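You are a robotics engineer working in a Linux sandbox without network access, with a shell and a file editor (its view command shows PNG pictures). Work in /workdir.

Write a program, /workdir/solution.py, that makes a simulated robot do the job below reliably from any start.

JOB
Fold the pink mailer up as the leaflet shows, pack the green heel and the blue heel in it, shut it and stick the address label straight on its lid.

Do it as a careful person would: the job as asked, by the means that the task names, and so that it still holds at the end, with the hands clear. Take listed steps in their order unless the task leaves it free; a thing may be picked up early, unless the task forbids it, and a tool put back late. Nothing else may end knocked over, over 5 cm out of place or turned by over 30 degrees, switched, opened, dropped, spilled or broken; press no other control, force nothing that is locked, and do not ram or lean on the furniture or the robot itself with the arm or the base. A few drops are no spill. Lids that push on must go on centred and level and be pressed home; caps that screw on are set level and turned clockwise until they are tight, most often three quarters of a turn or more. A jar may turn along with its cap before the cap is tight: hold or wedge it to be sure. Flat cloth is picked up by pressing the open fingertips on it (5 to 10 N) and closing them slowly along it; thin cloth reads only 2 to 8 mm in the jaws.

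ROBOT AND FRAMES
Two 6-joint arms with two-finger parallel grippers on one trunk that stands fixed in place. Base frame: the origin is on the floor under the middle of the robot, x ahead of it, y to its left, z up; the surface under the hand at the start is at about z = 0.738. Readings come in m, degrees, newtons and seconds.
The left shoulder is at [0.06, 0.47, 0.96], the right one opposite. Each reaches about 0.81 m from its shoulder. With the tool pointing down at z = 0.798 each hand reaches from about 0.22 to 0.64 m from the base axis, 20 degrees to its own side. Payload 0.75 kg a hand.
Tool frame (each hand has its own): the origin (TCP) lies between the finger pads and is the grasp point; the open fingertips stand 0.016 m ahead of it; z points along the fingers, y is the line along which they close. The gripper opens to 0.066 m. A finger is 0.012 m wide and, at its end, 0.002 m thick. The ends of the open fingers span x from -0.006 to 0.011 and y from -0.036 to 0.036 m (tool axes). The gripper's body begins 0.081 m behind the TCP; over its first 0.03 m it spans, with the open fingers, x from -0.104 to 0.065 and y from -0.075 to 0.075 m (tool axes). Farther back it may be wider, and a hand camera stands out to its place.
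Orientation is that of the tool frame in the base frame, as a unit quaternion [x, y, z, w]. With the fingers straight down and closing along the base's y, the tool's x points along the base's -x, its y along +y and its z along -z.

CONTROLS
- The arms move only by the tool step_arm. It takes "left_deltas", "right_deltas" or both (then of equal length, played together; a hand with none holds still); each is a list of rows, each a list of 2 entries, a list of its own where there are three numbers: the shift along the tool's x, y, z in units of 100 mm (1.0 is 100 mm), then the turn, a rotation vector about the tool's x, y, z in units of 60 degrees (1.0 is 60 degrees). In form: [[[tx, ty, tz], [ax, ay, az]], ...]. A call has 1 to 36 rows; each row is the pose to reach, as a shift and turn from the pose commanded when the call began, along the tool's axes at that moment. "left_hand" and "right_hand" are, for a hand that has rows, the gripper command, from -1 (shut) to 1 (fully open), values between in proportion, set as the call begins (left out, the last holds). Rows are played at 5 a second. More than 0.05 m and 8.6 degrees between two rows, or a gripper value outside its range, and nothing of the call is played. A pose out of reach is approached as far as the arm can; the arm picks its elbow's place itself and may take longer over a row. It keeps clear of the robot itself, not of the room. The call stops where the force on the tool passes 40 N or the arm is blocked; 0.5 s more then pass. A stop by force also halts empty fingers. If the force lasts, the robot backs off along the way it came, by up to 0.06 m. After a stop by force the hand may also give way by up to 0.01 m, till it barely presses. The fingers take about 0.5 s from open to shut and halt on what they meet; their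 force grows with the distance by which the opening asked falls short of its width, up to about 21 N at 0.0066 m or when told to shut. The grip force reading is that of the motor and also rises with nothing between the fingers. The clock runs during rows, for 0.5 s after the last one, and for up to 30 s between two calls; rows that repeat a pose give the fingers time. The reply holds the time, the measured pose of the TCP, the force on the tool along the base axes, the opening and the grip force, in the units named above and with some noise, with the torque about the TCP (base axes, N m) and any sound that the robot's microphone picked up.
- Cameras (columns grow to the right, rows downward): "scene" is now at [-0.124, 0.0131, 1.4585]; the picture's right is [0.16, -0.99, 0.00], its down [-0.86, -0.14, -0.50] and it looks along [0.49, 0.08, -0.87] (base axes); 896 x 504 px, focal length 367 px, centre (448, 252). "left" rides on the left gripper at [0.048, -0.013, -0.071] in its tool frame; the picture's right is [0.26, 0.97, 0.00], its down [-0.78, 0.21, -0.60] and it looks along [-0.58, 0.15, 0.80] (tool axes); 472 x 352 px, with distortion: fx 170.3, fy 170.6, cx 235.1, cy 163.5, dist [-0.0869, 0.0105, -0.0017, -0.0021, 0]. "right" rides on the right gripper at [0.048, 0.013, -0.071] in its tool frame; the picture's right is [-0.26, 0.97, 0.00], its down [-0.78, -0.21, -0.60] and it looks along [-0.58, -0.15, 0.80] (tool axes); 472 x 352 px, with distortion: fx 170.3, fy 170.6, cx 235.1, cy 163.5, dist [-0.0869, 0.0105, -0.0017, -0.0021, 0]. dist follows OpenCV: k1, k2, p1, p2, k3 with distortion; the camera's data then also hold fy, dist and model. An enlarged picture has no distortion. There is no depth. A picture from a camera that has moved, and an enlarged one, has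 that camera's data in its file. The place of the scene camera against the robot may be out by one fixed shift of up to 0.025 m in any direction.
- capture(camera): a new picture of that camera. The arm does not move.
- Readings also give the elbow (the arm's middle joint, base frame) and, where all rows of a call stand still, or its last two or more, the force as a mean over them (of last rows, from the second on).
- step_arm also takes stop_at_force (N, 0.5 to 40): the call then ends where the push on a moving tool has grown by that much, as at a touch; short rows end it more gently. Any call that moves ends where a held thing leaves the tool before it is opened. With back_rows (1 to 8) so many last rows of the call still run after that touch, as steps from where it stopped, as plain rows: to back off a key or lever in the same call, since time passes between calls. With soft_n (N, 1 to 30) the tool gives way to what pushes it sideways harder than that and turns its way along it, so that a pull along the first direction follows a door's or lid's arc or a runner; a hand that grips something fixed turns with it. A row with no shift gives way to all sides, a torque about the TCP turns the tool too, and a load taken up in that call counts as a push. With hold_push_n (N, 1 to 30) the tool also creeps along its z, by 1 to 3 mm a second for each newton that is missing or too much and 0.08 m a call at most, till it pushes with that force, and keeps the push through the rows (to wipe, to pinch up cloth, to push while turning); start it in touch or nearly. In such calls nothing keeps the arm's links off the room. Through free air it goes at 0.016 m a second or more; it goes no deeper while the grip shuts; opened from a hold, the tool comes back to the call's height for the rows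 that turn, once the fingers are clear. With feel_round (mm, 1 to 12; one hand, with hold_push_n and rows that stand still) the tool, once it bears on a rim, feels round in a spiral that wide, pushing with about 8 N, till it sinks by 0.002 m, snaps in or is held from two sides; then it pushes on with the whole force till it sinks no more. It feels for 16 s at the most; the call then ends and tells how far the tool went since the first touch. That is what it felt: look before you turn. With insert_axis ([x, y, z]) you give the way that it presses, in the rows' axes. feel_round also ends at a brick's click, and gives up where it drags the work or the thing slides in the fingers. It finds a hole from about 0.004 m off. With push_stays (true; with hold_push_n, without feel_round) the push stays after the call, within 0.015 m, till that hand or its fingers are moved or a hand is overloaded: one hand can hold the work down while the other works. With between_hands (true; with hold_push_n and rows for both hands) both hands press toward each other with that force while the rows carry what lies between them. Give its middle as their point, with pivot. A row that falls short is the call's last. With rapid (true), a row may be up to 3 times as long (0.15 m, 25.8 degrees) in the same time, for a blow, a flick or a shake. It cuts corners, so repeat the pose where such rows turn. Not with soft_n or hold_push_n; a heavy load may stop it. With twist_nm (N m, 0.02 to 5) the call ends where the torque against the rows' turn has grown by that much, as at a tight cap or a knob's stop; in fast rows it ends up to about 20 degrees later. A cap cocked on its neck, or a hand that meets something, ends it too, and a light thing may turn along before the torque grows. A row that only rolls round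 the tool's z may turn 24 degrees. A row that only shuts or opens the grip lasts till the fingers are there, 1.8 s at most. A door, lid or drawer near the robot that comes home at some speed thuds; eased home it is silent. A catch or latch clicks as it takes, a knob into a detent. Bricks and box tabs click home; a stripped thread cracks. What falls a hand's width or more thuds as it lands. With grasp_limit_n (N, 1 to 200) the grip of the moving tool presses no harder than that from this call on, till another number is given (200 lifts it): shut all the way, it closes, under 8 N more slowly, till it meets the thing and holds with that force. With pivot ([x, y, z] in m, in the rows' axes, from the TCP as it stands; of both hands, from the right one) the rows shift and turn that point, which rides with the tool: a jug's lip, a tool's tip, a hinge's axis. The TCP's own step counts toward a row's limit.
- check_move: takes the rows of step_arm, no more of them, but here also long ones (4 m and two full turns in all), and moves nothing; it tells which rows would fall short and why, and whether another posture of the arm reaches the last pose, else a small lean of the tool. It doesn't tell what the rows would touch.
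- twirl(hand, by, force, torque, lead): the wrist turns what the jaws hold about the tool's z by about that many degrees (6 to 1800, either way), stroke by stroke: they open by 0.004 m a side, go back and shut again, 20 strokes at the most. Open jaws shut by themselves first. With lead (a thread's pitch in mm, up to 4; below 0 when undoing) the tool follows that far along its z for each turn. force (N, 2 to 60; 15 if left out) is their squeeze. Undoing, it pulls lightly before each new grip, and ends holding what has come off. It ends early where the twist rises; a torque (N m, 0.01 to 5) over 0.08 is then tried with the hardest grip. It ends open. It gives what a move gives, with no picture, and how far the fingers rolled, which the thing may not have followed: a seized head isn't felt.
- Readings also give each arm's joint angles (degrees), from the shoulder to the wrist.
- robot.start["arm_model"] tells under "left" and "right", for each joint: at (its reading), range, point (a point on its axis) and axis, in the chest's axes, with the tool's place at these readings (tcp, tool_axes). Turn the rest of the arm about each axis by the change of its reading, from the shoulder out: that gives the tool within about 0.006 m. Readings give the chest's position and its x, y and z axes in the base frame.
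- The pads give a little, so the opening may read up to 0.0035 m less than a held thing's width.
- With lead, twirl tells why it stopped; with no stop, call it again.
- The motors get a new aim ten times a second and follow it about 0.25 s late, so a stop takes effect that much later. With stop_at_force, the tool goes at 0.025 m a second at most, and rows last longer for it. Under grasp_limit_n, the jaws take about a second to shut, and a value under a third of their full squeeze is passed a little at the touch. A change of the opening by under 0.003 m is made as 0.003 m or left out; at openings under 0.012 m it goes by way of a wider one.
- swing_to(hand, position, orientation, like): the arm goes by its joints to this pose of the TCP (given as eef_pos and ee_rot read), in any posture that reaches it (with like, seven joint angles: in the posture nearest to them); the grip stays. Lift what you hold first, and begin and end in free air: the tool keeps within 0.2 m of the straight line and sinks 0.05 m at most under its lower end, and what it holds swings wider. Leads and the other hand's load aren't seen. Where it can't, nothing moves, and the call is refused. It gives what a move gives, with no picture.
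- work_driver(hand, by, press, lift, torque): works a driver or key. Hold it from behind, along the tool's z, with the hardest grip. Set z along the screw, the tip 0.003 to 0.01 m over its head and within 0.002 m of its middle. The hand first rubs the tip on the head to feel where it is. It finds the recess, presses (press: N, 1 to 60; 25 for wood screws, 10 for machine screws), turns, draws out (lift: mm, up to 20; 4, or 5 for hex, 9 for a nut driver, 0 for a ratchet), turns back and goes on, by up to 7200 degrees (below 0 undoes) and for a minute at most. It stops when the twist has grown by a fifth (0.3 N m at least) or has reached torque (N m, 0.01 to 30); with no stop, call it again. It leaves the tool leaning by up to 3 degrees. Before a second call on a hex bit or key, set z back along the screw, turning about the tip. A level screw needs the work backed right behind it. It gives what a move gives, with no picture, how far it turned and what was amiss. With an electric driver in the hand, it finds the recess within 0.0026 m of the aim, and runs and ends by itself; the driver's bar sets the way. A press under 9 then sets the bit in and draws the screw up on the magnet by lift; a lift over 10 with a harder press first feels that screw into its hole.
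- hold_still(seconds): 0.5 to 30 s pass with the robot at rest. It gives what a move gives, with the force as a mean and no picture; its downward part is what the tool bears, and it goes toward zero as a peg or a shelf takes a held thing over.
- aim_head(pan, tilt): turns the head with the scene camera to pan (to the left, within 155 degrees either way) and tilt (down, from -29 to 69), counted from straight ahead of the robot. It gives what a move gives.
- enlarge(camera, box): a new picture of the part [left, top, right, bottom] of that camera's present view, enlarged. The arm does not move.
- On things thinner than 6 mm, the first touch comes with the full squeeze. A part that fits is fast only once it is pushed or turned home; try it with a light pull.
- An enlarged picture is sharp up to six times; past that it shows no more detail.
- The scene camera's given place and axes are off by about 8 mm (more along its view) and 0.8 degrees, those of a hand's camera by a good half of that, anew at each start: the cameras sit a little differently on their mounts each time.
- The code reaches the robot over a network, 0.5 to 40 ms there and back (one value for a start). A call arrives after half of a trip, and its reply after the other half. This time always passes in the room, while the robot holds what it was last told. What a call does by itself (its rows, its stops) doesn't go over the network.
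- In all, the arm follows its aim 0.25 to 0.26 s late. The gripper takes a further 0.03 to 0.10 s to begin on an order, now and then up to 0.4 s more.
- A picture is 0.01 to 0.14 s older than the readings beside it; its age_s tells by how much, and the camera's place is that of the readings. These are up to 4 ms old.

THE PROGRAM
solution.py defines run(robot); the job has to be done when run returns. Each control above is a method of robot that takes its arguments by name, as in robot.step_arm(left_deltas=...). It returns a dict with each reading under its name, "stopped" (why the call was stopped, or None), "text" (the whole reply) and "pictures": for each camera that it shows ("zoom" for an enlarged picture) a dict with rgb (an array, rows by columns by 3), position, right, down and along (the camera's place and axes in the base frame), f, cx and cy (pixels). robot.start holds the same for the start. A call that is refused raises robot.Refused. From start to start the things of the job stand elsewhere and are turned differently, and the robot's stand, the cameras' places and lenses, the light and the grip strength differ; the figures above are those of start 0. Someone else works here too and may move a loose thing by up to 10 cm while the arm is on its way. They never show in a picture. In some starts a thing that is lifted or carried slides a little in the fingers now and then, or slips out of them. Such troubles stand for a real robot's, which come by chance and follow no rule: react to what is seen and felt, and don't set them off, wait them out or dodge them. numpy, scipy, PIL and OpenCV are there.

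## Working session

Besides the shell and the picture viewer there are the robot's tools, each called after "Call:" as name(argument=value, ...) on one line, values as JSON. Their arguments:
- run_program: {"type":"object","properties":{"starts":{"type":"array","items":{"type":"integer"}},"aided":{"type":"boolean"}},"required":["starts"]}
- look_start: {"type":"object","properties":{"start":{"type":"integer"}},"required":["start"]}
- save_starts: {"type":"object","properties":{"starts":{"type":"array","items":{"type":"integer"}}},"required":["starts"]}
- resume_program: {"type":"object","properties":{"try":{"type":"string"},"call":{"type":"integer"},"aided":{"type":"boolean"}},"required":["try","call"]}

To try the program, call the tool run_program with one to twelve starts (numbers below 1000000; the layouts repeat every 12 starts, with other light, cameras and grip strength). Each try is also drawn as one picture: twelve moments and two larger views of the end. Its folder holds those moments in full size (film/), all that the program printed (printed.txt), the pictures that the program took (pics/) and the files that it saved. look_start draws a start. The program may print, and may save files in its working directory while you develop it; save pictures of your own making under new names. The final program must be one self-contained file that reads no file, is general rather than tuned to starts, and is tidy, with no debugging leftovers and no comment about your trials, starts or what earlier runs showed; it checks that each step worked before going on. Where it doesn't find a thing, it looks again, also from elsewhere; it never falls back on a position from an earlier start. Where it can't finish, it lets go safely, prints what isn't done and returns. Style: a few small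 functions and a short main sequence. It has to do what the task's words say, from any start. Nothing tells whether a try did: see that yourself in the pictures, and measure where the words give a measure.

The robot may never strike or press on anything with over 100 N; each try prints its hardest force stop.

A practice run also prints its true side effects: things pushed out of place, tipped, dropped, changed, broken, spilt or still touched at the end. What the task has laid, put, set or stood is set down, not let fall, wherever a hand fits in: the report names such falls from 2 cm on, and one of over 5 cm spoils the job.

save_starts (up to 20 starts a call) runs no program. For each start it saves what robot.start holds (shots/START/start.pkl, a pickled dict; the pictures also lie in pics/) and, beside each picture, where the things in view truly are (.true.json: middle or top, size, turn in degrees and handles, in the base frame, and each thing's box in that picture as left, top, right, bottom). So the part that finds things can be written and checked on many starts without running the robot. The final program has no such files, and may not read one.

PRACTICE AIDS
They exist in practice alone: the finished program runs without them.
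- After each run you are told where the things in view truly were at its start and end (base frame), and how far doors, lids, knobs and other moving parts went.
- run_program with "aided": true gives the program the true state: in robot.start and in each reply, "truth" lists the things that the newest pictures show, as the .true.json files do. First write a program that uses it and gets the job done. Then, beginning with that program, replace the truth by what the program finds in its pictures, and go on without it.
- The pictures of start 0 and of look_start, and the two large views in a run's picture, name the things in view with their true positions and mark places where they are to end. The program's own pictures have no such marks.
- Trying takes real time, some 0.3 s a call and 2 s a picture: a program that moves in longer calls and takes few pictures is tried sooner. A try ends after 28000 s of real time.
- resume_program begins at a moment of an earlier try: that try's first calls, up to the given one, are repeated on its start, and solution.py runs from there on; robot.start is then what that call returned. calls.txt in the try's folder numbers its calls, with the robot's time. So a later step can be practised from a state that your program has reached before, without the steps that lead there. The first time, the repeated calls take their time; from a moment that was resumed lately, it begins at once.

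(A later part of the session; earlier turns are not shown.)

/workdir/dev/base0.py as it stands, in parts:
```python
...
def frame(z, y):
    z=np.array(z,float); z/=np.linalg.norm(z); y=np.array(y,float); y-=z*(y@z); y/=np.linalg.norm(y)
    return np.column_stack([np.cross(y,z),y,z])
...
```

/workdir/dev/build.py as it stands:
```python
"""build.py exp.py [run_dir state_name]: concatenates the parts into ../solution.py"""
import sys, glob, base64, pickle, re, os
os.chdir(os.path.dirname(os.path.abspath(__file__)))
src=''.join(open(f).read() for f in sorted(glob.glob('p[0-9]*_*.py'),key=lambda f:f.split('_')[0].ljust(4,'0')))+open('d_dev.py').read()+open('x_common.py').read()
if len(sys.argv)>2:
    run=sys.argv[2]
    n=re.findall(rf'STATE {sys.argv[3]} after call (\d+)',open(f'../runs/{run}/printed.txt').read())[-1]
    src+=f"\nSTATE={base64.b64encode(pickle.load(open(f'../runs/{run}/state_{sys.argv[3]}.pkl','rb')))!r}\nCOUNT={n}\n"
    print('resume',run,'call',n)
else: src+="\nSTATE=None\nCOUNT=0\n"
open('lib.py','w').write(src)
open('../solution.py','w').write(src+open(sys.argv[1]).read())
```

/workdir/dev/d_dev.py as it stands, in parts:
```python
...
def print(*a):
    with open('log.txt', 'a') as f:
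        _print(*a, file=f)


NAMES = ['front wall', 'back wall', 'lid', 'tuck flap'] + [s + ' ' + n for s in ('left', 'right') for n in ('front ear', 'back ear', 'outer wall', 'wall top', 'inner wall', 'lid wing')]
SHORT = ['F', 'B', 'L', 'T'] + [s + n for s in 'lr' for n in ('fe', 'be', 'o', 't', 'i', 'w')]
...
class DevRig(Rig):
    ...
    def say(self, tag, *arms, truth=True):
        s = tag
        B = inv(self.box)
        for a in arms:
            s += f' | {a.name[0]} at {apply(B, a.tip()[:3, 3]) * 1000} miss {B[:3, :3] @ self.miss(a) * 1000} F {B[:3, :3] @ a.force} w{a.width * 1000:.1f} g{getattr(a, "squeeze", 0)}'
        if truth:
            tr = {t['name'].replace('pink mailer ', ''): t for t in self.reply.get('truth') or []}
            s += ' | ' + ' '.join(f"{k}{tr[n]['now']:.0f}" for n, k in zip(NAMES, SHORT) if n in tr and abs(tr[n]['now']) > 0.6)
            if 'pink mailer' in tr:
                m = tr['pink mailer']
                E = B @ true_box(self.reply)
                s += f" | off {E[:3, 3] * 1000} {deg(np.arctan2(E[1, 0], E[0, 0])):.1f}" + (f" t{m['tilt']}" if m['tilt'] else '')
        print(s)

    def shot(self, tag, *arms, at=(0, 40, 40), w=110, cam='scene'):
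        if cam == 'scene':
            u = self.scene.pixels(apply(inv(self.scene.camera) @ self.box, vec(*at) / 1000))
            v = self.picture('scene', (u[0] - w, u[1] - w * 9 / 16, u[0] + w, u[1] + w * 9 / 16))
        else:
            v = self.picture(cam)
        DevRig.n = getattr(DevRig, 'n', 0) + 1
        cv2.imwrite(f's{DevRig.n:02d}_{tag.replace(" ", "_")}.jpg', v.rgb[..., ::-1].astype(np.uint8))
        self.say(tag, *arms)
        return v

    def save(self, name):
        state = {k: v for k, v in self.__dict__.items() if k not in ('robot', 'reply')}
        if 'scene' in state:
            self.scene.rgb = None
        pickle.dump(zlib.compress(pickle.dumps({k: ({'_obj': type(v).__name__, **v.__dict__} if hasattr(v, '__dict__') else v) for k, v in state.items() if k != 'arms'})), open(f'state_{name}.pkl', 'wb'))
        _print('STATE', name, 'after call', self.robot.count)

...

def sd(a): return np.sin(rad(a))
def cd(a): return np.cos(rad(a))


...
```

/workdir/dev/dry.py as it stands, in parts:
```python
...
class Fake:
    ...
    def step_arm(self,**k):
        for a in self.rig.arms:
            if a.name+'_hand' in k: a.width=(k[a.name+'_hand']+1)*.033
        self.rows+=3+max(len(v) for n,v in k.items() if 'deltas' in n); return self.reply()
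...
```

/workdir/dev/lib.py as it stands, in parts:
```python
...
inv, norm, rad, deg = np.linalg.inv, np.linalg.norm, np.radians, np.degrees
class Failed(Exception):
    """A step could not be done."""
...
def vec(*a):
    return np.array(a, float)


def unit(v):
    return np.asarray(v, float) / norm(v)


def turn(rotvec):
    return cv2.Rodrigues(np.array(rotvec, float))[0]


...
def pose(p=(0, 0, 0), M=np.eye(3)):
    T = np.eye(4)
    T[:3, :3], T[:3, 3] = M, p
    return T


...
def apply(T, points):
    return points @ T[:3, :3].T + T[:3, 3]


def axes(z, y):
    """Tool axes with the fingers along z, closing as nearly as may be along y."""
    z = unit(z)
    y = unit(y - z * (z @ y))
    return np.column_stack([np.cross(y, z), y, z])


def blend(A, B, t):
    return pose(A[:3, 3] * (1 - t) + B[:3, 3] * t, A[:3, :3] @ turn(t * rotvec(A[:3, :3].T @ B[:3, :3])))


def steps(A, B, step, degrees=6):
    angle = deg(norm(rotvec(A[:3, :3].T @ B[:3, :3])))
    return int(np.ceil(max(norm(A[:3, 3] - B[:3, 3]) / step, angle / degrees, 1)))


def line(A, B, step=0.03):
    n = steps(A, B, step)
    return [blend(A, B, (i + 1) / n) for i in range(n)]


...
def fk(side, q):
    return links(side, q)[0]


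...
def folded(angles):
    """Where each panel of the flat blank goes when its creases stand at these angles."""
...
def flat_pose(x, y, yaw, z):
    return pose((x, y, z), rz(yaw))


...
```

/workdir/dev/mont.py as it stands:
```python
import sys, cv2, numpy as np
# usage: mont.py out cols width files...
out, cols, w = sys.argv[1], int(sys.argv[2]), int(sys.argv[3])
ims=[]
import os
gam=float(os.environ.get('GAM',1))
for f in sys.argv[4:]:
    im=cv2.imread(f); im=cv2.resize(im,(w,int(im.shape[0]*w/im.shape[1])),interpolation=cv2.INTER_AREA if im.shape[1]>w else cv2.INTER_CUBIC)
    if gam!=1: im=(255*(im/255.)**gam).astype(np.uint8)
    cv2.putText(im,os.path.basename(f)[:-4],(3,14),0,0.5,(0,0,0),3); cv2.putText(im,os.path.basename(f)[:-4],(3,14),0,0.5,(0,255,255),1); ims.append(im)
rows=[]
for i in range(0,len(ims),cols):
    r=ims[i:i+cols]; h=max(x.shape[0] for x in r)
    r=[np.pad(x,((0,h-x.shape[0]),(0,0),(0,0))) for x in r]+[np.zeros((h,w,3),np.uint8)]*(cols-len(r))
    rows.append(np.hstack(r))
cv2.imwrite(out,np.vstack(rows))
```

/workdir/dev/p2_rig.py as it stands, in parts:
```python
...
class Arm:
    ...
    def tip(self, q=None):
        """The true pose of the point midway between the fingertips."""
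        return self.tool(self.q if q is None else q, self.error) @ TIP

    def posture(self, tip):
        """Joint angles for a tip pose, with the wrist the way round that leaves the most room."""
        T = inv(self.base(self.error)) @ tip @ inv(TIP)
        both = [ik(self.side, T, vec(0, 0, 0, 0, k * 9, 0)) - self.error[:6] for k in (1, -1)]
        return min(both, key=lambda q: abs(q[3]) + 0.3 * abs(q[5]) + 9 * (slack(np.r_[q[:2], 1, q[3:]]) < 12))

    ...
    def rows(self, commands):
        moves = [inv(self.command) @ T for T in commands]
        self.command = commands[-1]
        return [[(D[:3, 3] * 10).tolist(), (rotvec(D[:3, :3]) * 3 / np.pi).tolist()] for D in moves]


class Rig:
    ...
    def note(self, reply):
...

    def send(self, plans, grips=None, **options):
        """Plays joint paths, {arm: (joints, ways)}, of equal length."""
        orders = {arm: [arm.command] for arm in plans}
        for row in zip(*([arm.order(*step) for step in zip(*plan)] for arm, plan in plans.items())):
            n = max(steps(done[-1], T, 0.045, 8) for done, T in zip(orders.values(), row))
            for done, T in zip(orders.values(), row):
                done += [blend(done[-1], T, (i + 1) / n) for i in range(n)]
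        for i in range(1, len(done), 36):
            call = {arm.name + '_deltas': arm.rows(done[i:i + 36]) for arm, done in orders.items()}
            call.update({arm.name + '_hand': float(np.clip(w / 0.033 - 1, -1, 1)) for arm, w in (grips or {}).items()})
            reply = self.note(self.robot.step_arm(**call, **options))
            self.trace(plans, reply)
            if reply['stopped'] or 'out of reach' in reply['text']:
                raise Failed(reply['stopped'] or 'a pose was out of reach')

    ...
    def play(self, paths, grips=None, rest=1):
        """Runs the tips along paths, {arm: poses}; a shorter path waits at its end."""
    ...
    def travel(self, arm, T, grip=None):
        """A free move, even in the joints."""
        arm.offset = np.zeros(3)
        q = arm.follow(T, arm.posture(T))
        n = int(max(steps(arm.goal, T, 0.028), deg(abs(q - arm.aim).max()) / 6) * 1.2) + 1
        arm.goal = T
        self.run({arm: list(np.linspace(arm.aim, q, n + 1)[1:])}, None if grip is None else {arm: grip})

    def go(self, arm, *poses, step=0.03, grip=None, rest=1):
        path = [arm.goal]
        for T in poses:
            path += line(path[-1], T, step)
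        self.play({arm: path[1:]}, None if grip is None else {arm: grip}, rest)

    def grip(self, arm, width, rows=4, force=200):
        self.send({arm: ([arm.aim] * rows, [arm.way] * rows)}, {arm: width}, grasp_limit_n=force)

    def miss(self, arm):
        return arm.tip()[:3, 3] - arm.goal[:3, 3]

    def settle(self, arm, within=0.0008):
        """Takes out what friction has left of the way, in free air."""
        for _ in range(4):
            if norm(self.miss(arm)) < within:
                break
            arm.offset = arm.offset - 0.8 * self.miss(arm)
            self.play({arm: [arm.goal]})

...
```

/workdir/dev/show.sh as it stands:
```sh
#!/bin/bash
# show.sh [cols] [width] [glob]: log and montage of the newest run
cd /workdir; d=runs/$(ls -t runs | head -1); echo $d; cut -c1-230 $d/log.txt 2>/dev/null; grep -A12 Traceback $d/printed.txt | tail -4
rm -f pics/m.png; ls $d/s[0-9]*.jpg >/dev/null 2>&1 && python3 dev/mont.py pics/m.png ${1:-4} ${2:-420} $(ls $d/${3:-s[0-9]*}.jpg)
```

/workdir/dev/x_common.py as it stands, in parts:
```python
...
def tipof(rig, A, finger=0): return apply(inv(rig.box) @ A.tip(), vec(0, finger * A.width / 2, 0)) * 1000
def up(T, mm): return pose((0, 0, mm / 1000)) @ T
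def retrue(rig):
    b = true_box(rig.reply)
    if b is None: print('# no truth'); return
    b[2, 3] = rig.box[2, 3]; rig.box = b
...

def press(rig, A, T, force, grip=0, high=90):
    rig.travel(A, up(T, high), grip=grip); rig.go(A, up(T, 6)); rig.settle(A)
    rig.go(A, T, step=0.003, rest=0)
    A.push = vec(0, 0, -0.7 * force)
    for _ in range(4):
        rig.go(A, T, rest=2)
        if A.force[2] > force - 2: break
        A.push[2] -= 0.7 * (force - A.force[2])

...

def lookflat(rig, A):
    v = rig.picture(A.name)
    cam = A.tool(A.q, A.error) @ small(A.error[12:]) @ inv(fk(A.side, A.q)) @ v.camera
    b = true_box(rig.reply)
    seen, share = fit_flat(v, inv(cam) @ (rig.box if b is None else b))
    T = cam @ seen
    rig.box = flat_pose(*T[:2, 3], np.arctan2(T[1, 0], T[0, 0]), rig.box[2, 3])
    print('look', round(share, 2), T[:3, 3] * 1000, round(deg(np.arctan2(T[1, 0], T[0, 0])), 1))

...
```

View /workdir/pics/m.png

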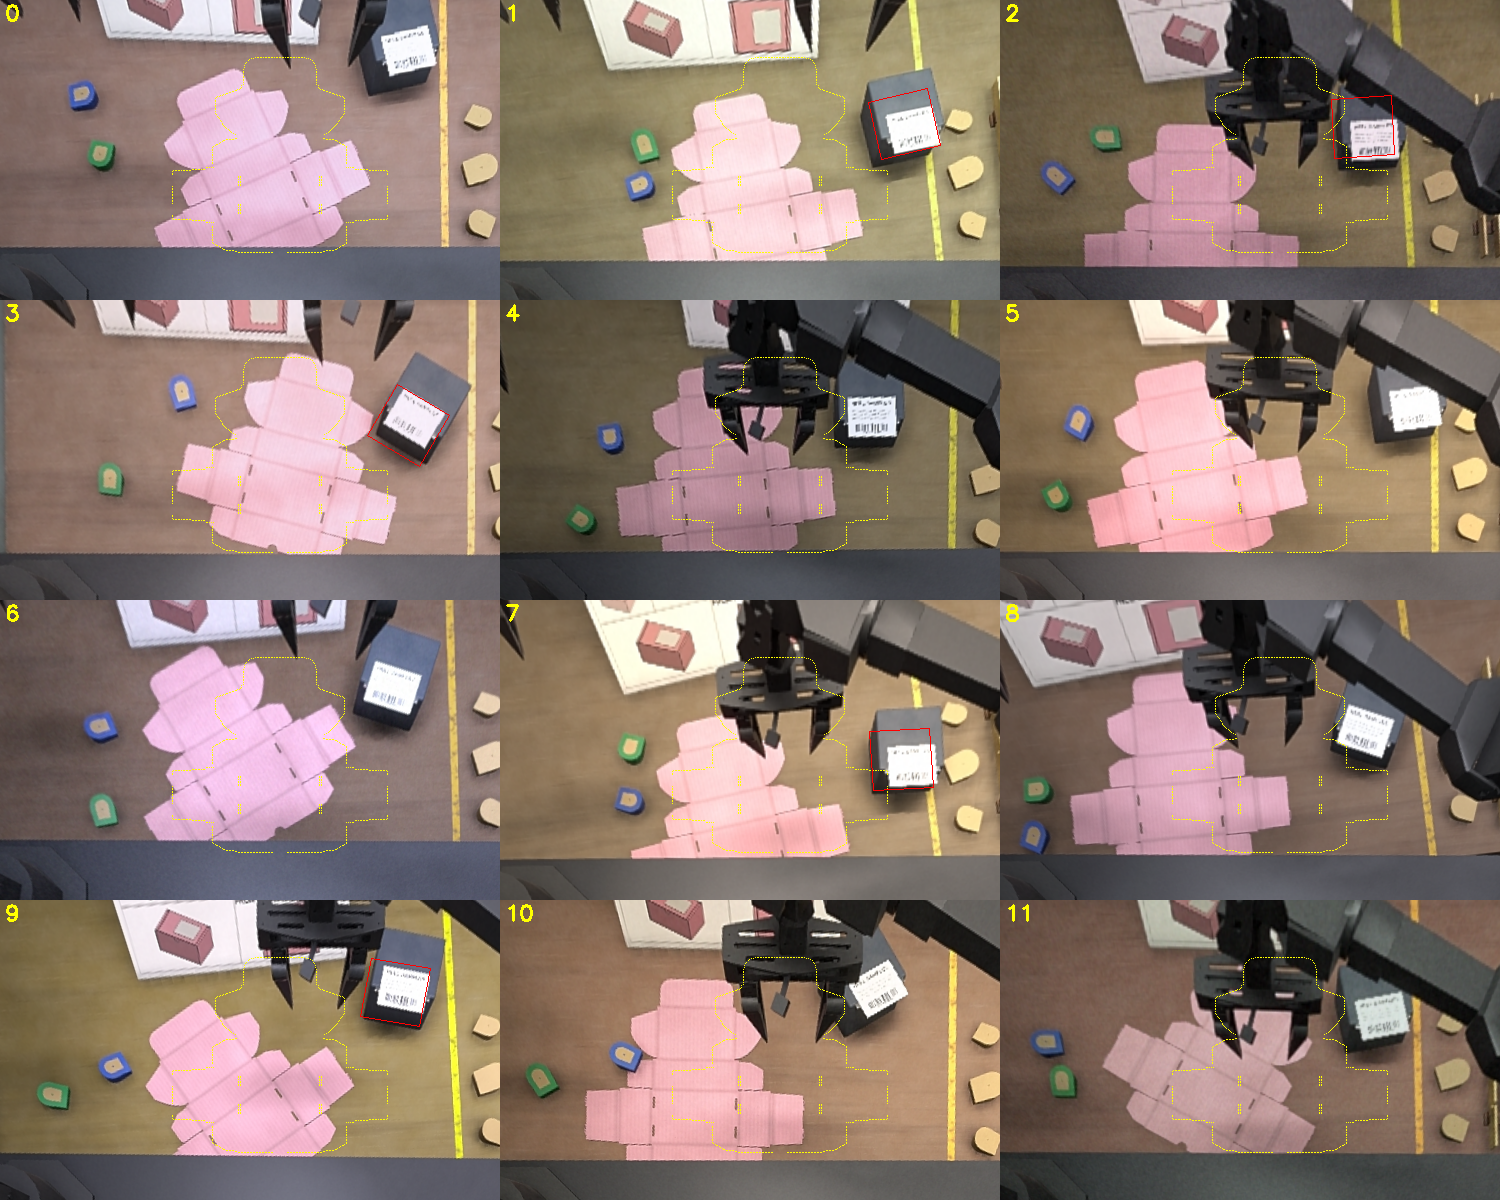

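```bash
cd /workdir/dev; cat > p5_moves.py <<'E'


# ---------------------------------------------------------------- moves on the mailer

OPEN = 66


def sd(a):
    return np.sin(rad(a))


def cd(a):
    return np.cos(rad(a))


def up(T, mm):
    return pose((0, 0, mm / 1000)) @ T


def hand(frame, p, lean, close, finger=0, width=OPEN):
    """A tip pose in mm of the frame. The hand leans by (x, y) degrees; finger = +-1 puts that finger's tip at p."""
    M = turn(np.cross(Z, rad(vec(*lean[:2], 0)))) @ axes(-Z, close)
    return frame @ pose((vec(*p) - finger * width / 2 * M[:, 1]) / 1000, M)


def rest_pose(arm):
    return hand(np.eye(4), (300, -400 * arm.side, 1000), (0, 0), arm.side * X)


def bear(rig, arms, force):
    """Adjusts the downward push of hands that stand on the card."""
    for _ in range(4):
        arms = [arm for arm in arms if abs(arm.force[2] - force) > 3]
        for arm in arms:
            arm.push[2] -= 0.7 * (force - arm.force[2])
        if arms:
            rig.play({arm: [arm.goal] for arm in arms}, rest=2)


def press(rig, arm, T, force, width=OPEN, high=100):
    rig.travel(arm, up(T, high), grip=width / 1000)
    rig.go(arm, up(T, 6))
    rig.settle(arm)
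    arm.push = vec(0, 0, -0.6 * force)
    rig.go(arm, T, step=0.002, rest=2)
    bear(rig, [arm], force)


def hold(rig, arm, x, y, lean, force=20):
    """Holds the card down with both fingertips."""
    press(rig, arm, hand(rig.box, (x, y, 3.5 + 4.8 * sd(lean)), (arm.side * lean, 0), arm.side * Y), force)


def lift_off(rig, arm, mm=100):
    arm.push = np.zeros(3)
    rig.go(arm, arm.goal, up(arm.goal, 10), up(arm.goal, mm))


def slide(rig, target, pressing, force, carrying=()):
    """Drags the mailer to target under the pressing hands, a short way at a time."""
    start, tips = rig.box, {arm: arm.goal for arm in (*pressing, *carrying)}
    legs = steps(start, target, 0.03, 12)
    for leg in range(legs):
        boxes = [blend(start, target, (leg + (i + 1) / 4) / legs) for i in range(4)]
        paths = {arm: [pose(apply(B @ inv(start), T[:3, 3]), T[:3, :3]) for B in boxes] for arm, T in tips.items()}
        for arm in pressing:
            arm.push[:2] = 0.4 * force * unit(paths[arm][-1][:2, 3] - arm.goal[:2, 3] + 1e-9)
        rig.play(paths, rest=0)
        rig.mark('leg', *pressing)
        bear(rig, pressing, force)
    for arm in pressing:
        arm.push[:2] = 0
    rig.box = target


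def prise(rig, arm, hinge, out, length, close, angle, force):
    """Lifts a flat flap by the friction of one fingertip that the gripper presses against its edge."""
    finger = np.sign(close @ out)

    def at(a, gap, z=0):
        return hand(rig.box, hinge + (length * cd(a) + gap) * out + (length * sd(a) + z) * Z, 7 * out, close, finger)
    rig.travel(arm, at(0, 4, 90), grip=OPEN / 1000)
    rig.go(arm, at(0, 4, 6))
    rig.settle(arm)
    arm.push = -3 * Z
    rig.go(arm, at(0, 4), step=0.002)
    rig.mark('landed', arm)
    arm.push = -2 * Z - force * rig.box[:3, :3] @ out
    rig.go(arm, at(0, 2))
    rig.grip(arm, 0, force=force)
    rig.mark('edge', *rig.arms)
    for a in (10, 20, angle):
        arm.push = -force * rig.box[:3, :3] @ (out * cd(a) + Z * sd(a))
        rig.go(arm, at(a, 2), step=0.003, rest=0)
        rig.mark(f'arc{a}', arm)
    held = arm.width > 0.003 and arm.squeeze > 0.5
    arm.push = np.zeros(3)
    rig.go(arm, at(angle, 2, 4), at(0, 6, length * sd(angle)), grip=OPEN / 1000, step=0.008)
    return held


def behind(hinge, out, length, a):
    """Where a fingertip stands to push a flap from behind at angle a."""
    if a < 90:
        return hinge + ((length + 2) * cd(a) + 1.5) * out + max(length * sd(a) - 9, 5) * Z
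    return hinge + ((length - 10) * cd(a) + 1.5 * sd(a)) * out + ((length - 10) * sd(a) + 1.5 - 1.5 * cd(a)) * Z


def grip_tuck(rig):
    arm, hinge = rig.left, vec(35, 220, 0)
    rig.go(arm, *[hand(rig.box, behind(hinge, Y, 54, a), (0, 12), -Y, -1) for a in range(8, 80, 10)], step=0.008)
    rig.go(arm, hand(rig.box, hinge + (0, 32 * cd(78), 32 * sd(78)), (0, 12), -Y), grip=0, step=0.011, rest=4)
    rig.mark('pinch', arm)


def carry_tuck(rig, stages):
    """Swings the back wall up by the pinched tuck, through (back wall angle, tuck angle) stages."""
    for back, tuck in stages:
        places = folded({('back', 0): back, ('tuck', 0): tuck})
        p = apply(places['tuck', 0], vec(35, 252, 1.5)) + places['back', 0][:3, 1]
        rig.go(rig.left, hand(rig.box, p, (0, 90 - back - tuck), -Y), step=0.012, rest=0)
        rig.mark(f'carry{back}', rig.left)


def move_heel(rig, heel, place):
    arm = rig.left
    grasp = min((hand(heel, (0, 0, 5), (0, 0), k * Y) for k in (1, -1)), key=lambda T: abs(arm.posture(T)[5]))
    drop = min((hand(place, (0, 0, 5), (0, 0), k * Y) for k in (1, -1)), key=lambda T: abs(arm.posture(T)[5]))
    rig.travel(arm, up(grasp, 80), grip=OPEN / 1000)
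    rig.go(arm, up(grasp, 25))
    rig.settle(arm, 0.0015)
    rig.go(arm, grasp, step=0.008)
    rig.grip(arm, 0)
    rig.mark('heel', arm)
    rig.go(arm, up(grasp, 60), up(drop, 60), up(drop, 10))
    rig.go(arm, drop, step=0.004)
    rig.grip(arm, OPEN / 1000)
    rig.go(arm, up(drop, 80))
E
python3 - <<'E'
s=open('d_dev.py').read()
s=s.replace("""    def shot(self,""","""    quiet = ()

    def mark(self, tag, *arms):
        if not tag.startswith(self.quiet): self.say(tag, *arms)

    def locate(self, tag='look', at=(0, 40, 40), w=130):
        self.shot(tag, at=at, w=w); retrue(self)

    def shot(self,""")
s=s.replace("""def sd(a): return np.sin(rad(a))
def cd(a): return np.cos(rad(a))
""","")
s=s.replace("""at {apply(B, a.tip()[:3, 3]) * 1000} miss {B[:3, :3] @ self.miss(a) * 1000} F {B[:3, :3] @ a.force}""","""{ints(apply(B, a.tip()[:3, 3]) * 1000)} m{ints(B[:3, :3] @ self.miss(a) * 1000)} F{ints(B[:3, :3] @ a.force)}""")
s=s.replace("""s += f" | off {E[:3, 3] * 1000} {deg""","""s += f" | off {E[0, 3] * 1000:.1f} {E[1, 3] * 1000:.1f} {deg""")
s=s.replace("NAMES = [","def ints(v): return '(' + ','.join(str(int(round(x))) for x in v) + ')'\n\n\nNAMES = [",1)
open('d_dev.py','w').write(s)
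s=open('x_common.py').read()
i=s.index('def press('); j=s.index('def lookflat')
s=s[:i]+s[j:]
s=s.replace("def up(T, mm): return pose((0, 0, mm / 1000)) @ T\n","")
open('x_common.py','w').write(s)
s=open('p2_rig.py').read()
s=s.replace("""            reply = self.note(self.robot.step_arm(**call, **options))""","""            reply = self.note(self.robot.step_arm(**call, **({'grasp_limit_n': force} if grips else {})))""").replace("grips=None, **options):","grips=None, force=200):").replace("{arm: width}, grasp_limit_n=force)","{arm: width}, force)")
open('p2_rig.py','w').write(s)
E
cat > e12.py <<'E'

@guarded
def run(rig, L, R):
    z = rig.box[2, 3]
    rig.locate()
    move_heel(rig, flat_pose(0.36, 0.385, rad(-7), z), flat_pose(0.36, 0.5, 0, z))
    move_heel(rig, flat_pose(0.531, 0.244, rad(15), z), flat_pose(0.46, 0.5, 0, z))
    A = flat_pose(0.245, 0.13, rad(-90), z)
    for arm in (L, R):
        press(rig, arm, hand(rig.box, (arm.side * 120, 20, 3.5), (0, 0), arm.side * Y), 10, width=0)
    slide(rig, A, [L, R], 10)
    for arm in (L, R): lift_off(rig, arm)
    rig.locate(); rig.save('a')
    hold(rig, R, 45, 128, 36, 28); rig.locate()
    print(prise(rig, L, vec(35, 220, 0), Y, 54, -Y, 50, 8))
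    rig.locate(); rig.save('b')
    lift_off(rig, R, 30); hold(rig, R, 78, -15, 36, 20); rig.locate()
    grip_tuck(rig); rig.save('c')
    carry_tuck(rig, [(5, 73), (15, 63), (30, 50), (45, 35), (60, 20)])
    slide(rig, flat_pose(0.348, 0.13, rad(-90), z), [R], 12, [L]); rig.locate()
    carry_tuck(rig, [(75, 10), (90, 5), (108, 0)])
    rig.shot('top', at=(0, 40, 60), w=130)
    carry_tuck(rig, [(90, 10), (75, 20), (58, 35)])
    rig.grip(L, 0.066); rig.go(L, up(L.goal, 50)); rig.locate(); rig.save('d')
E
python3 build.py e12.py 005_start3 cal && python3 dry.py | tail -3
```

```text
resume 005_start3 call 42
STATE c after call 130
STATE d after call 166
dry ok, s 184.0
```

Call:
resume_program(try="005_start3", call=42, aided=true)

```text
start 3: the program ran to its end; ended at 183 s after 69 calls; force stops 0; side effects: none; picture: runs/030_start3/film.png
truly, at the start (base frame, m): pink mailer middle [0.337, 0.037, 0.745], turned -104.0 degrees; green heel middle [0.36, 0.385, 0.753], turned -7.0 degrees; pink mailer inside top [0.341, 0.036, 0.747], turned -104.0 degrees; blue heel middle [0.531, 0.244, 0.753], turned 15.0 degrees; address label middle [0.428, -0.192, 0.819], turned -121.0 degrees; pink mailer right outer wall middle [0.308, -0.078, 0.745], turned to -0.0 degrees (shut 90.0, open 0.0); pink mailer right back ear middle [0.391, -0.089, 0.745], turned to 0.0 degrees (shut 90.0, open 0.0); pink mailer right wall top middle [0.3, -0.111, 0.745], turned to 0.0 degrees (shut 90.0, open 0.0); pink mailer back wall middle [0.419, 0.016, 0.745], turned to -0.0 degrees (shut 90.0, open 0.0); pink mailer right inner wall middle [0.292, -0.143, 0.745], turned to 0.0 degrees (shut 90.0, open 0.0); pink mailer right front ear middle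 [0.23, -0.048, 0.745], turned to -0.0 degrees (shut 90.0, open 0.0); pink mailer right lid wing middle [0.476, -0.101, 0.745], turned to 0.0 degrees (shut 90.0, open 0.0); pink mailer front wall middle [0.256, 0.058, 0.745], turned to 0.0 degrees (shut 90.0, open 0.0); pink mailer lid middle [0.5, -0.004, 0.745], turned to -0.0 degrees (shut 90.0, open 0.0); label feeder middle [0.469, -0.217, 0.781], turned -121.0 degrees; pink mailer left back ear middle [0.445, 0.122, 0.745], turned to 0.0 degrees (shut 90.0, open 0.0)
truly, at the end (base frame, m): pink mailer middle [0.258, 0.126, 0.745], turned -92.0 degrees; green heel middle [0.359, 0.501, 0.753], turned 0.0 degrees; pink mailer inside top [0.262, 0.125, 0.747], turned -92.0 degrees; blue heel middle [0.454, 0.297, 0.753], turned 20.0 degrees; address label middle [0.428, -0.192, 0.819], turned -121.0 degrees; pink mailer right outer wall middle [0.254, 0.007, 0.745], turned to 0.0 degrees (shut 90.0, open 0.0); pink mailer tuck flap middle [0.504, 0.118, 0.748], turned to 5.1 degrees (shut 90.0, open 0.0); pink mailer right wall top middle [0.253, -0.027, 0.745], turned to 0.1 degrees (shut 90.0, open 0.0); pink mailer right front ear middle [0.171, 0.019, 0.745], turned to 0.0 degrees (shut 90.0, open 0.0); pink mailer lid middle [0.425, 0.121, 0.745], turned to 0.0 degrees (shut 90.0, open 0.0); pink mailer right inner wall middle [0.252, -0.061, 0.745], turned to -0.0 degrees (shut 90.0, open 0.0); pink mailer right back ear middle [0.338, 0.014, 0.745], turned to 0.1 degrees (shut 90.0, open 0.0); pink mailer right lid wing middle [0.422, 0.021, 0.745], turned to 0.1 degrees (shut 90.0, open 0.0); pink mailer front wall middle [0.174, 0.128, 0.745], turned to 0.0 degrees (shut 90.0, open 0.0); pink mailer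 back wall middle [0.342, 0.123, 0.745], turned to -0.0 degrees (shut 90.0, open 0.0); pink mailer left lid wing middle [0.428, 0.22, 0.745], turned to 0.0 degrees (shut 90.0, open 0.0)
truly, parts that move: pink mailer right outer wall turns from 90 (shut) to 0 (open) degrees: -0 at the start, -0 to -0 on the way, 0 at the end; pink mailer right back ear turns from 90 (shut) to 0 (open) degrees: 0 at the start, 0 to 0.1 on the way, 0.1 at the end; pink mailer right wall top turns from 90 (shut) to 0 (open) degrees: 0 at the start, 0 to 0.1 on the way, 0.1 at the end; pink mailer back wall turns from 90 (shut) to 0 (open) degrees: -0 at the start, -0 to -0 on the way, -0 at the end; pink mailer right inner wall turns from 90 (shut) to 0 (open) degrees: 0 at the start, 0 to 0 on the way, -0 at the end; pink mailer right front ear turns from 90 (shut) to 0 (open) degrees: -0 at the start, -0 to -0 on the way, 0 at the end; pink mailer right lid wing turns from 90 (shut) to 0 (open) degrees: 0 at the start, 0 to 0.1 on the way, 0.1 at the end; pink mailer front wall turns from 90 (shut) to 0 (open) degrees: 0 at the start, 0 to 0 on the way, 0 at the end
STATE a after call 82
STATE b after call 107
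```

```bash
cd /workdir; dev/show.sh 3 400
```

```text
runs/030_start3
look |  | off -1.4 -1.8 0.3
heel | l (-342,-63,4) m(0,0,-1) F(1,1,5) w44.6 g32.1 |  | off 0.1 0.1 -0.0
heel | l (-248,136,4) m(1,0,-1) F(0,1,1) w0.0 g25.0 |  | off 0.1 0.2 0.0
leg | l (-136,-10,3) m(-1,-1,0) F(3,7,1) w0.0 g24.5 | r (104,0,3) m(-1,-4,0) F(8,-1,5) w0.0 g25.0 |  | off -12.9 -16.5 2.0
leg | l (-150,-38,3) m(-2,-1,0) F(4,8,7) w0.0 g25.3 | r (90,-15,3) m(0,-2,0) F(6,0,7) w0.0 g24.8 |  | off -25.7 -35.8 4.5
leg | l (-163,-65,3) m(-2,1,-1) F(4,8,9) w0.0 g24.3 | r (76,-31,3) m(0,-1,0) F(9,1,9) w0.0 g25.6 |  | off -38.2 -55.9 6.9
leg | l (-177,-94,3) m(-2,0,-1) F(3,8,8) w0.0 g25.0 | r (60,-48,3) m(0,-2,0) F(8,0,9) w0.0 g24.9 |  | off -51.6 -77.1 9.7
leg | l (-190,-124,3) m(-2,-1,-1) F(3,8,7) w0.0 g25.5 | r (44,-65,3) m(0,-2,0) F(9,2,8) w0.0 g25.0 |  | off -64.4 -98.1 12.4
look |  | off 5.2 13.0 -1.9
look |  | off -0.9 0.0 -0.0
landed | l (33,245,3) m(-2,0,-1) F(0,-1,1) w66.0 g0.0 |  | off 0.5 -0.0 0.1
edge | l (33,243,6) m(-2,0,2) F(5,16,-1) w64.6 g4.9 | r (46,127,6) m(0,-1,0) F(2,-1,28) w65.5 g0.2 | T2 | off 0.7 -0.2 0.2
arc10 | l (34,245,14) m(-1,3,1) F(2,14,-4) w58.0 g4.5 | T12 | off 0.7 -0.4 0.2
arc20 | l (45,231,30) m(10,-9,7) F(2,4,-2) w44.2 g0.1 | T5 | off 0.7 -0.4 0.2
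arc50 | l (41,215,41) m(6,-9,-4) F(9,12,-3) w0.0 g4.3 | T5 | off 0.7 -0.4 0.2
False
look | T5 | off 0.7 -0.4 0.2
   ! right hand out of reach, approached as far as the arm can: row 3 (row 3: the arm would meet the robot's body; short by 0.01 m and 0.0 degrees)
FAILED a pose was out of reach
failed | l (35,248,49) m(0,0,4) F(-4,-5,1) w65.8 g0.0 | r (78,-14,47) m(0,1,34) F(2,-1,2) w65.5 g0.1 | T5 | off -0.4 0.1 -0.0
```

```bash
cd /workdir/dev; python3 - <<'E'
s=open('p5_moves.py').read()
s=s.replace("def hold(rig, arm, x, y, lean, force=20):","def hold(rig, arm, x, y, lean, force=20, width=OPEN):").replace("arm.side * Y), force)\n","arm.side * Y), force, width)\n")
s=s.replace("""    for a in (10, 20, angle):
""","""    for a in (8, 14, 22, angle):
""").replace("rig.go(arm, at(a, 2), step=0.003, rest=0)","rig.go(arm, at(a, 2), step=0.002, rest=0)")
s=s.replace("vec(35, 220, 0)","vec(50, 220, 0)").replace("vec(35, 252, 1.5)","vec(50, 252, 1.5)")
s=s.replace("def move_heel(","""def flatten_back(rig):
    arm, hinge = rig.left, vec(0, 54, 0)

    def at(a):
        p = behind(hinge, Y, np.interp(a, (110, 150), (166, 125)), a) + np.interp(a, (90, 130), (6, 0)) * Y
        return hand(rig.box, p, (0, 0), -Y)
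    rig.travel(arm, up(at(47), 110), grip=0)
    rig.go(arm, *map(at, (47, *range(50, 171, 10), 173)), step=0.015, rest=2)
    rig.mark('flat', arm)
    rig.go(arm, *map(at, range(170, 79, -10)), up(at(80), 70))


def move_heel(""")
open('p5_moves.py','w').write(s)
E
cat > e12.py <<'E'

@guarded
def run(rig, L, R):
    z = rig.box[2, 3]; rig.quiet = ('leg', 'landed')
    hold(rig, R, 45, 128, 36, 28); rig.locate()
    print(prise(rig, L, vec(40, 220, 0), Y, 54, -Y, 50, 13))
    rig.locate(); rig.save('b')
    lift_off(rig, R, 30); hold(rig, R, 141, 18, 30, 24); rig.locate()
    grip_tuck(rig); rig.save('c')
    carry_tuck(rig, [(5, 73), (15, 63), (30, 50), (45, 35), (60, 25)])
    slide(rig, flat_pose(0.352, 0.13, rad(-90), z), [R], 12, [L]); rig.locate()
    carry_tuck(rig, [(75, 15), (90, 10), (108, 5)])
    rig.shot('top', at=(0, 40, 60), w=130); rig.quiet += ('carry',)
    carry_tuck(rig, [(90, 10), (75, 20), (58, 35)])
    rig.grip(L, 0.066); rig.go(L, up(L.goal, 50)); rig.locate(); rig.save('d')
    lift_off(rig, R, 30); hold(rig, R, 55, 30, 36, 28, 36); rig.locate()
    print(prise(rig, L, vec(45, -54, 0), -Y, 60, -Y, 45, 14)); rig.go(L, up(L.goal, 60))
    rig.locate(); rig.save('e')
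    lift_off(rig, R, 30); hold(rig, R, 175, 0, 15, 24); rig.locate()
    rig.go(L, up(L.goal, 130))
    flatten_back(rig); rig.locate(); rig.save('f')
E
python3 build.py e12.py 030_start3 a && python3 dry.py | tail -3
```

```text
resume 030_start3 call 82
STATE e after call 169
STATE f after call 183
dry ok, s 154.0
```

Call:
resume_program(try="030_start3", call=82, aided=true)

```text
start 3: the program ran to its end; ended at 244 s after 74 calls; force stops 0; side effects: sp box is still touched; picture: runs/031_start3/film.png
truly, at the start (base frame, m): pink mailer middle [0.337, 0.037, 0.745], turned -104.0 degrees; green heel middle [0.36, 0.385, 0.753], turned -7.0 degrees; pink mailer inside top [0.341, 0.036, 0.747], turned -104.0 degrees; blue heel middle [0.531, 0.244, 0.753], turned 15.0 degrees; address label middle [0.428, -0.192, 0.819], turned -121.0 degrees; pink mailer right outer wall middle [0.308, -0.078, 0.745], turned to -0.0 degrees (shut 90.0, open 0.0); pink mailer right back ear middle [0.391, -0.089, 0.745], turned to 0.0 degrees (shut 90.0, open 0.0); pink mailer right wall top middle [0.3, -0.111, 0.745], turned to 0.0 degrees (shut 90.0, open 0.0); pink mailer back wall middle [0.419, 0.016, 0.745], turned to -0.0 degrees (shut 90.0, open 0.0); pink mailer right inner wall middle [0.292, -0.143, 0.745], turned to 0.0 degrees (shut 90.0, open 0.0); pink mailer right front ear middle [0.23, -0.048, 0.745], turned to -0.0 degrees (shut 90.0, open 0.0); pink mailer right lid wing middle [0.476, -0.101, 0.745], turned to 0.0 degrees (shut 90.0, open 0.0); pink mailer front wall middle [0.256, 0.058, 0.745], turned to 0.0 degrees (shut 90.0, open 0.0); pink mailer lid middle [0.5, -0.004, 0.745], turned to -0.0 degrees (shut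 90.0, open 0.0); label feeder middle [0.469, -0.217, 0.781], turned -121.0 degrees; pink mailer left back ear middle [0.445, 0.122, 0.745], turned to 0.0 degrees (shut 90.0, open 0.0)
truly, at the end (base frame, m): pink mailer middle [0.334, 0.137, 0.745], turned -86.0 degrees; green heel middle [0.359, 0.501, 0.753], turned 0.0 degrees; pink mailer inside top [0.338, 0.138, 0.747], turned -86.0 degrees; blue heel middle [0.454, 0.297, 0.753], turned 20.0 degrees; address label middle [0.428, -0.192, 0.819], turned -121.0 degrees; pink mailer front wall middle [0.25, 0.132, 0.745], turned to 0.0 degrees (shut 90.0, open 0.0); pink mailer right outer wall middle [0.342, 0.019, 0.745], turned to 0.0 degrees (shut 90.0, open 0.0); pink mailer right back ear middle [0.424, 0.034, 0.745], turned to 0.4 degrees (shut 90.0, open 0.0); pink mailer right front ear middle [0.258, 0.023, 0.745], turned to 0.0 degrees (shut 90.0, open 0.0); pink mailer back wall middle [0.419, 0.143, 0.745], turned to 0.0 degrees (shut 90.0, open 0.0); pink mailer right wall top middle [0.344, -0.015, 0.745], turned to -0.0 degrees (shut 90.0, open 0.0); pink mailer right inner wall middle [0.346, -0.048, 0.745], turned to 0.0 degrees (shut 90.0, open 0.0); pink mailer right lid wing middle [0.508, 0.049, 0.745], turned to 0.1 degrees (shut 90.0, open 0.0); pink mailer left front ear middle [0.244, 0.24, 0.745], turned to 0.0 degrees (shut 90.0, open 0.0); pink mailer lid middle [0.501, 0.148, 0.745], turned to -0.0 degrees (shut 90.0, open 0.0); pink mailer left back ear middle [0.41, 0.251, 0.745], turned to 0.1 degrees (shut 90.0, open 0.0)
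truly, parts that move: pink mailer right outer wall turns from 90 (shut) to 0 (open) degrees: -0 at the start, -0 to -0 on the way, 0 at the end; pink mailer right back ear turns from 90 (shut) to 0 (open) degrees: 0 at the start, 0 to 0.4 on the way, 0.4 at the end; pink mailer right wall top turns from 90 (shut) to 0 (open) degrees: 0 at the start, 0 to 0.2 on the way, -0 at the end; pink mailer back wall turns from 90 (shut) to 0 (open) degrees: -0 at the start, -0 to -0 on the way, 0 at the end; pink mailer right inner wall turns from 90 (shut) to 0 (open) degrees: 0 at the start, 0 to 0 on the way, 0 at the end; pink mailer right front ear turns from 90 (shut) to 0 (open) degrees: -0 at the start, -0 to -0 on the way, 0 at the end; pink mailer right lid wing turns from 90 (shut) to 0 (open) degrees: 0 at the start, 0 to 0.1 on the way, 0.1 at the end; pink mailer front wall turns from 90 (shut) to 0 (open) degrees: 0 at the start, 0 to 0 on the way, 0 at the end
STATE b after call 108
STATE c after call 119
STATE d after call 141
```

```bash
cd /workdir; dev/show.sh 4 400
```

```text
runs/031_start3
look |  | off -0.3 0.0 0.0
edge | l (34,247,4) m(-6,3,0) F(1,21,0) w43.9 g9.4 | r (44,122,6) m(-1,-6,0) F(1,-4,31) w65.8 g0.7 | T2 | off 0.3 -7.0 1.1
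arc8 | l (35,249,14) m(-5,6,2) F(-4,14,-2) w37.7 g8.4 | T12 | off 0.4 -7.5 1.1
arc14 | l (35,249,24) m(-5,7,7) F(-5,12,-1) w30.1 g6.8 | T23 | off 0.4 -7.5 1.1
arc22 | l (37,247,40) m(-3,8,16) F(0,21,6) w11.5 g5.0 | T43 | off 0.4 -7.5 1.1
arc50 | l (48,212,44) m(8,-12,-1) F(6,9,-1) w0.0 g24.9 | T19 | off 0.4 -7.5 1.1
False
look | T19 | off 0.4 -7.5 1.1
look | T19 | off -3.2 3.6 -0.3
pinch | l (51,228,34) m(1,1,3) F(2,2,2) w0.0 g24.3 | T19 | off -0.2 0.0 -0.0
carry5 | l (50,228,48) m(0,1,1) F(-1,-1,-1) w0.0 g24.5 | T19 | off -0.2 0.0 -0.0
carry15 | l (51,222,77) m(1,0,1) F(-1,-1,-3) w0.0 g24.9 | T19 | off -0.2 0.0 -0.0
carry30 | l (50,204,115) m(0,0,-1) F(2,4,-1) w0.0 g24.5 | T19 | off -0.2 0.0 -0.0
carry45 | l (51,178,152) m(1,0,1) F(9,11,2) w0.0 g24.5 | T19 | off -0.2 0.0 -0.0
carry60 | l (50,141,179) m(0,1,1) F(7,8,1) w0.0 g24.4 | T19 | off -0.2 0.0 -0.0
look | T19 | off -6.2 -19.2 3.5
carry75 | l (51,98,196) m(1,1,1) F(8,9,1) w0.0 g24.2 | T19 | off -0.1 0.1 0.0
carry90 | l (51,49,202) m(1,1,2) F(7,5,2) w0.0 g24.3 |  | off -0.0 0.2 0.2
carry108 | l (52,-9,192) m(2,1,3) F(6,3,0) w0.0 g24.6 |  | off -0.0 0.3 0.1
top |  | off -0.0 0.3 0.1
look | T19 | off -0.0 0.4 0.2
look |  | off -0.7 1.1 -0.0
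   ! left hand out of reach, approached as far as the arm can: row 2 (row 2: the arm would meet the robot's body; short by 0.003 m and 0.0 degrees)
FAILED a pose was out of reach
failed | l (46,-85,9) m(1,0,5) F(-5,-3,3) w65.8 g0.0 | r (57,29,6) m(1,0,0) F(-1,1,28) w35.7 g0.3 |  | off -0.2 -0.1 0.1
```

```bash
cd /workdir/dev; python3 - <<'E'
s=open('p5_moves.py').read()
i=s.index('def prise('); j=s.index('def carry_tuck')
s=s[:i]+'''def prise(rig, arm, hinge, out, length, close, angle, force):
    """Lifts a flat flap by the friction of one fingertip that the gripper presses against its edge."""
    finger, holder, way = np.sign(close @ out), rig.other(arm), rig.box[:3, :3] @ out

    def at(a, gap, z=0):
        return hand(rig.box, hinge + (length * cd(a) + gap) * out + (length * sd(a) + z) * Z, 6 * out, close, finger)
    rig.travel(arm, at(0, 4, 90), grip=OPEN / 1000)
    rig.go(arm, at(0, 4, 6))
    rig.settle(arm)
    arm.push = -3 * Z
    rig.go(arm, at(0, 4), step=0.002)
    rig.mark('landed', arm)
    arm.push, holder.push[:2] = -2 * Z - force * way, force * way[:2]
    rig.play({arm: [at(0, 1.5)], holder: [holder.goal]})
    rig.grip(arm, 0, force=force)
    rig.mark('edge', *rig.arms)
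    reached = 0
    for a in range(6, angle + 12, 6):
        arm.push = -force * (way * cd(a) + Z * sd(a))
        rig.go(arm, at(a, 1.5), step=0.002, rest=0)
        rig.mark(f'arc{a}', arm)
        if arm.width < 0.003 or arm.squeeze < 0.5:
            break
        reached = deg(np.arcsin(min(rig.fingertip(arm, finger)[2] / length, 1)))
        if reached > angle:
            break
    arm.push, holder.push[:2] = np.zeros(3), 0
    rig.play({arm: line(arm.goal, at(0, 6, length * sd(reached) + 5), 0.006), holder: [holder.goal]}, {arm: OPEN / 1000})
    return reached


def behind(hinge, out, length, a):
    """Where a fingertip stands to push a flap from behind at angle a."""
    if a < 90:
        depth = np.interp(a, (40, 90), (20, 10))
        return hinge + ((length + 1.5) * cd(a) + 1.5 * sd(a) - 0.3 * depth * cd(a)) * out + max(length * sd(a) - depth, 5) * Z
    return hinge + ((length - 10) * cd(a) + 1.5 * sd(a)) * out + ((length - 10) * sd(a) + 1.5 - 1.5 * cd(a)) * Z


def grip_tuck(rig):
    arm, hinge = rig.left, vec(50, 220, 0)
    path = [hinge + (0, 60, 40), hinge + (0, 60, 6)] + [behind(hinge, Y, 54, a) for a in range(18, 80, 10)]
    rig.go(arm, *[hand(rig.box, p, (0, 12), -Y, -1) for p in path], step=0.008)
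    rig.go(arm, hand(rig.box, hinge + (0, 32 * cd(78), 32 * sd(78)), (0, 12), -Y), grip=0, step=0.011, rest=4)
    rig.mark('pinch', arm)
    if arm.width < 0.0005:
        raise Failed('the tuck is not in the fingers')


'''+s[j:]
open('p5_moves.py','w').write(s)
s=open('p2_rig.py').read()
s=s.replace("""    def miss(self, arm):""","""    def other(self, arm):
        return self.left if arm is self.right else self.right

    def fingertip(self, arm, finger=0):
        return apply(inv(self.box) @ arm.tip(), vec(0, finger * arm.width / 2, 0)) * 1000

    def miss(self, arm):""")
open('p2_rig.py','w').write(s)
s=open('dry.py').read()
s=s.replace("a.width=(k[a.name+'_hand']+1)*.033","a.width=max((k[a.name+'_hand']+1)*.033,.002)")
open('dry.py','w').write(s)
s=open('e12.py').read()
s=s.replace("0.352, 0.13","0.365, 0.13").replace("-Y, 50, 13)","-Y, 45, 12)").replace("-Y, 45, 14)","-Y, 42, 13)")
s=s.replace("""    hold(rig, R, 45, 128""","""    move_heel(rig, flat_pose(0.454, 0.297, rad(20), z), flat_pose(0.46, 0.5, 0, z))
    for x in (0.25, 0.26, 0.27, 0.28, 0.29):
        for zz in (0, -12):
            keep = L.command
            T = [fk(L.side, L.posture(hand(flat_pose(x, 0.085, rad(-90), z), (0, 0, h), (0, -6), -Y))) for h in (100, zz)]
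            print(x, zz, rig.robot.check_move(left_deltas=L.rows(T))['text'][:110].replace('\\n', ' ')); L.command = keep
    hold(rig, R, 45, 128""")
open('e12.py','w').write(s)
E
python3 build.py e12.py 030_start3 a && python3 dry.py | tail -1
```

```text
resume 030_start3 call 82
dry ok, s 158.4
```

Call:
resume_program(try="030_start3", call=82, aided=true)

```text
start 3: the program ran to its end; ended at 315 s after 125 calls; force stops 0; side effects: sp box right inner is still touched; picture: runs/032_start3/film.png
truly, at the start (base frame, m): pink mailer middle [0.337, 0.037, 0.745], turned -104.0 degrees; green heel middle [0.36, 0.385, 0.753], turned -7.0 degrees; pink mailer inside top [0.341, 0.036, 0.747], turned -104.0 degrees; blue heel middle [0.531, 0.244, 0.753], turned 15.0 degrees; address label middle [0.428, -0.192, 0.819], turned -121.0 degrees; pink mailer right outer wall middle [0.308, -0.078, 0.745], turned to -0.0 degrees (shut 90.0, open 0.0); pink mailer right back ear middle [0.391, -0.089, 0.745], turned to 0.0 degrees (shut 90.0, open 0.0); pink mailer right wall top middle [0.3, -0.111, 0.745], turned to 0.0 degrees (shut 90.0, open 0.0); pink mailer back wall middle [0.419, 0.016, 0.745], turned to -0.0 degrees (shut 90.0, open 0.0); pink mailer right inner wall middle [0.292, -0.143, 0.745], turned to 0.0 degrees (shut 90.0, open 0.0); pink mailer right front ear middle [0.23, -0.048, 0.745], turned to -0.0 degrees (shut 90.0, open 0.0); pink mailer right lid wing middle [0.476, -0.101, 0.745], turned to 0.0 degrees (shut 90.0, open 0.0); pink mailer front wall middle [0.256, 0.058, 0.745], turned to 0.0 degrees (shut 90.0, open 0.0); pink mailer lid middle [0.5, -0.004, 0.745], turned to -0.0 degrees (shut 90.0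, open 0.0); label feeder middle [0.469, -0.217, 0.781], turned -121.0 degrees; pink mailer left back ear middle [0.445, 0.122, 0.745], turned to 0.0 degrees (shut 90.0, open 0.0)
truly, at the end (base frame, m): pink mailer middle [0.366, 0.136, 0.745], turned -91.0 degrees; green heel middle [0.359, 0.501, 0.753], turned 0.0 degrees; pink mailer inside top [0.37, 0.136, 0.747], turned -91.0 degrees; blue heel middle [0.458, 0.501, 0.753], turned 1.0 degrees; address label middle [0.428, -0.192, 0.819], turned -121.0 degrees; pink mailer right inner wall middle [0.363, -0.05, 0.745], turned to 0.1 degrees (shut 90.0, open 0.0); pink mailer right wall top middle [0.363, -0.017, 0.745], turned to -0.1 degrees (shut 90.0, open 0.0); pink mailer right outer wall middle [0.364, 0.017, 0.745], turned to -0.0 degrees (shut 90.0, open 0.0); pink mailer right back ear middle [0.44, 0.026, 0.764], turned to 0.7 degrees (shut 90.0, open 0.0); pink mailer right front ear middle [0.281, 0.028, 0.746], turned to 1.3 degrees (shut 90.0, open 0.0); pink mailer tuck flap middle [0.553, 0.133, 0.878], turned to 35.6 degrees (shut 90.0, open 0.0); pink mailer lid middle [0.506, 0.133, 0.818], turned to 0.3 degrees (shut 90.0, open 0.0); pink mailer right lid wing middle [0.505, 0.034, 0.819], turned to 0.1 degrees (shut 90.0, open 0.0); pink mailer left lid wing middle [0.508, 0.233, 0.819], turned to 0.0 degrees (shut 90.0, open 0.0); pink mailer back wall middle [0.443, 0.134, 0.765], turned to 40.0 degrees (shut 90.0, open 0.0); label feeder middle [0.469, -0.217, 0.781], turned -121.0 degrees
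truly, parts that move: pink mailer right outer wall turns from 90 (shut) to 0 (open) degrees: -0 at the start, -5.2 to 2.3 on the way, -0 at the end; pink mailer right back ear turns from 90 (shut) to 0 (open) degrees: 0 at the start, 0 to 0.8 on the way, 0.7 at the end; pink mailer right wall top turns from 90 (shut) to 0 (open) degrees: 0 at the start, -0.1 to 4.6 on the way, -0.1 at the end; pink mailer back wall turns from 90 (shut) to 0 (open) degrees: -0 at the start, -0 to 99.8 on the way, 40 at the end; pink mailer right inner wall turns from 90 (shut) to 0 (open) degrees: 0 at the start, 0 to 0.1 on the way, 0.1 at the end; pink mailer right front ear turns from 90 (shut) to 0 (open) degrees: -0 at the start, -0 to 2.2 on the way, 1.3 at the end; pink mailer right lid wing turns from 90 (shut) to 0 (open) degrees: 0 at the start, 0 to 0.1 on the way, 0.1 at the end; pink mailer front wall turns from 90 (shut) to 0 (open) degrees: 0 at the start, 0 to 5.7 on the way, 0.3 at the end
STATE b after call 127
STATE c after call 142
STATE d after call 166
STATE e after call 190
STATE f after call 207
```

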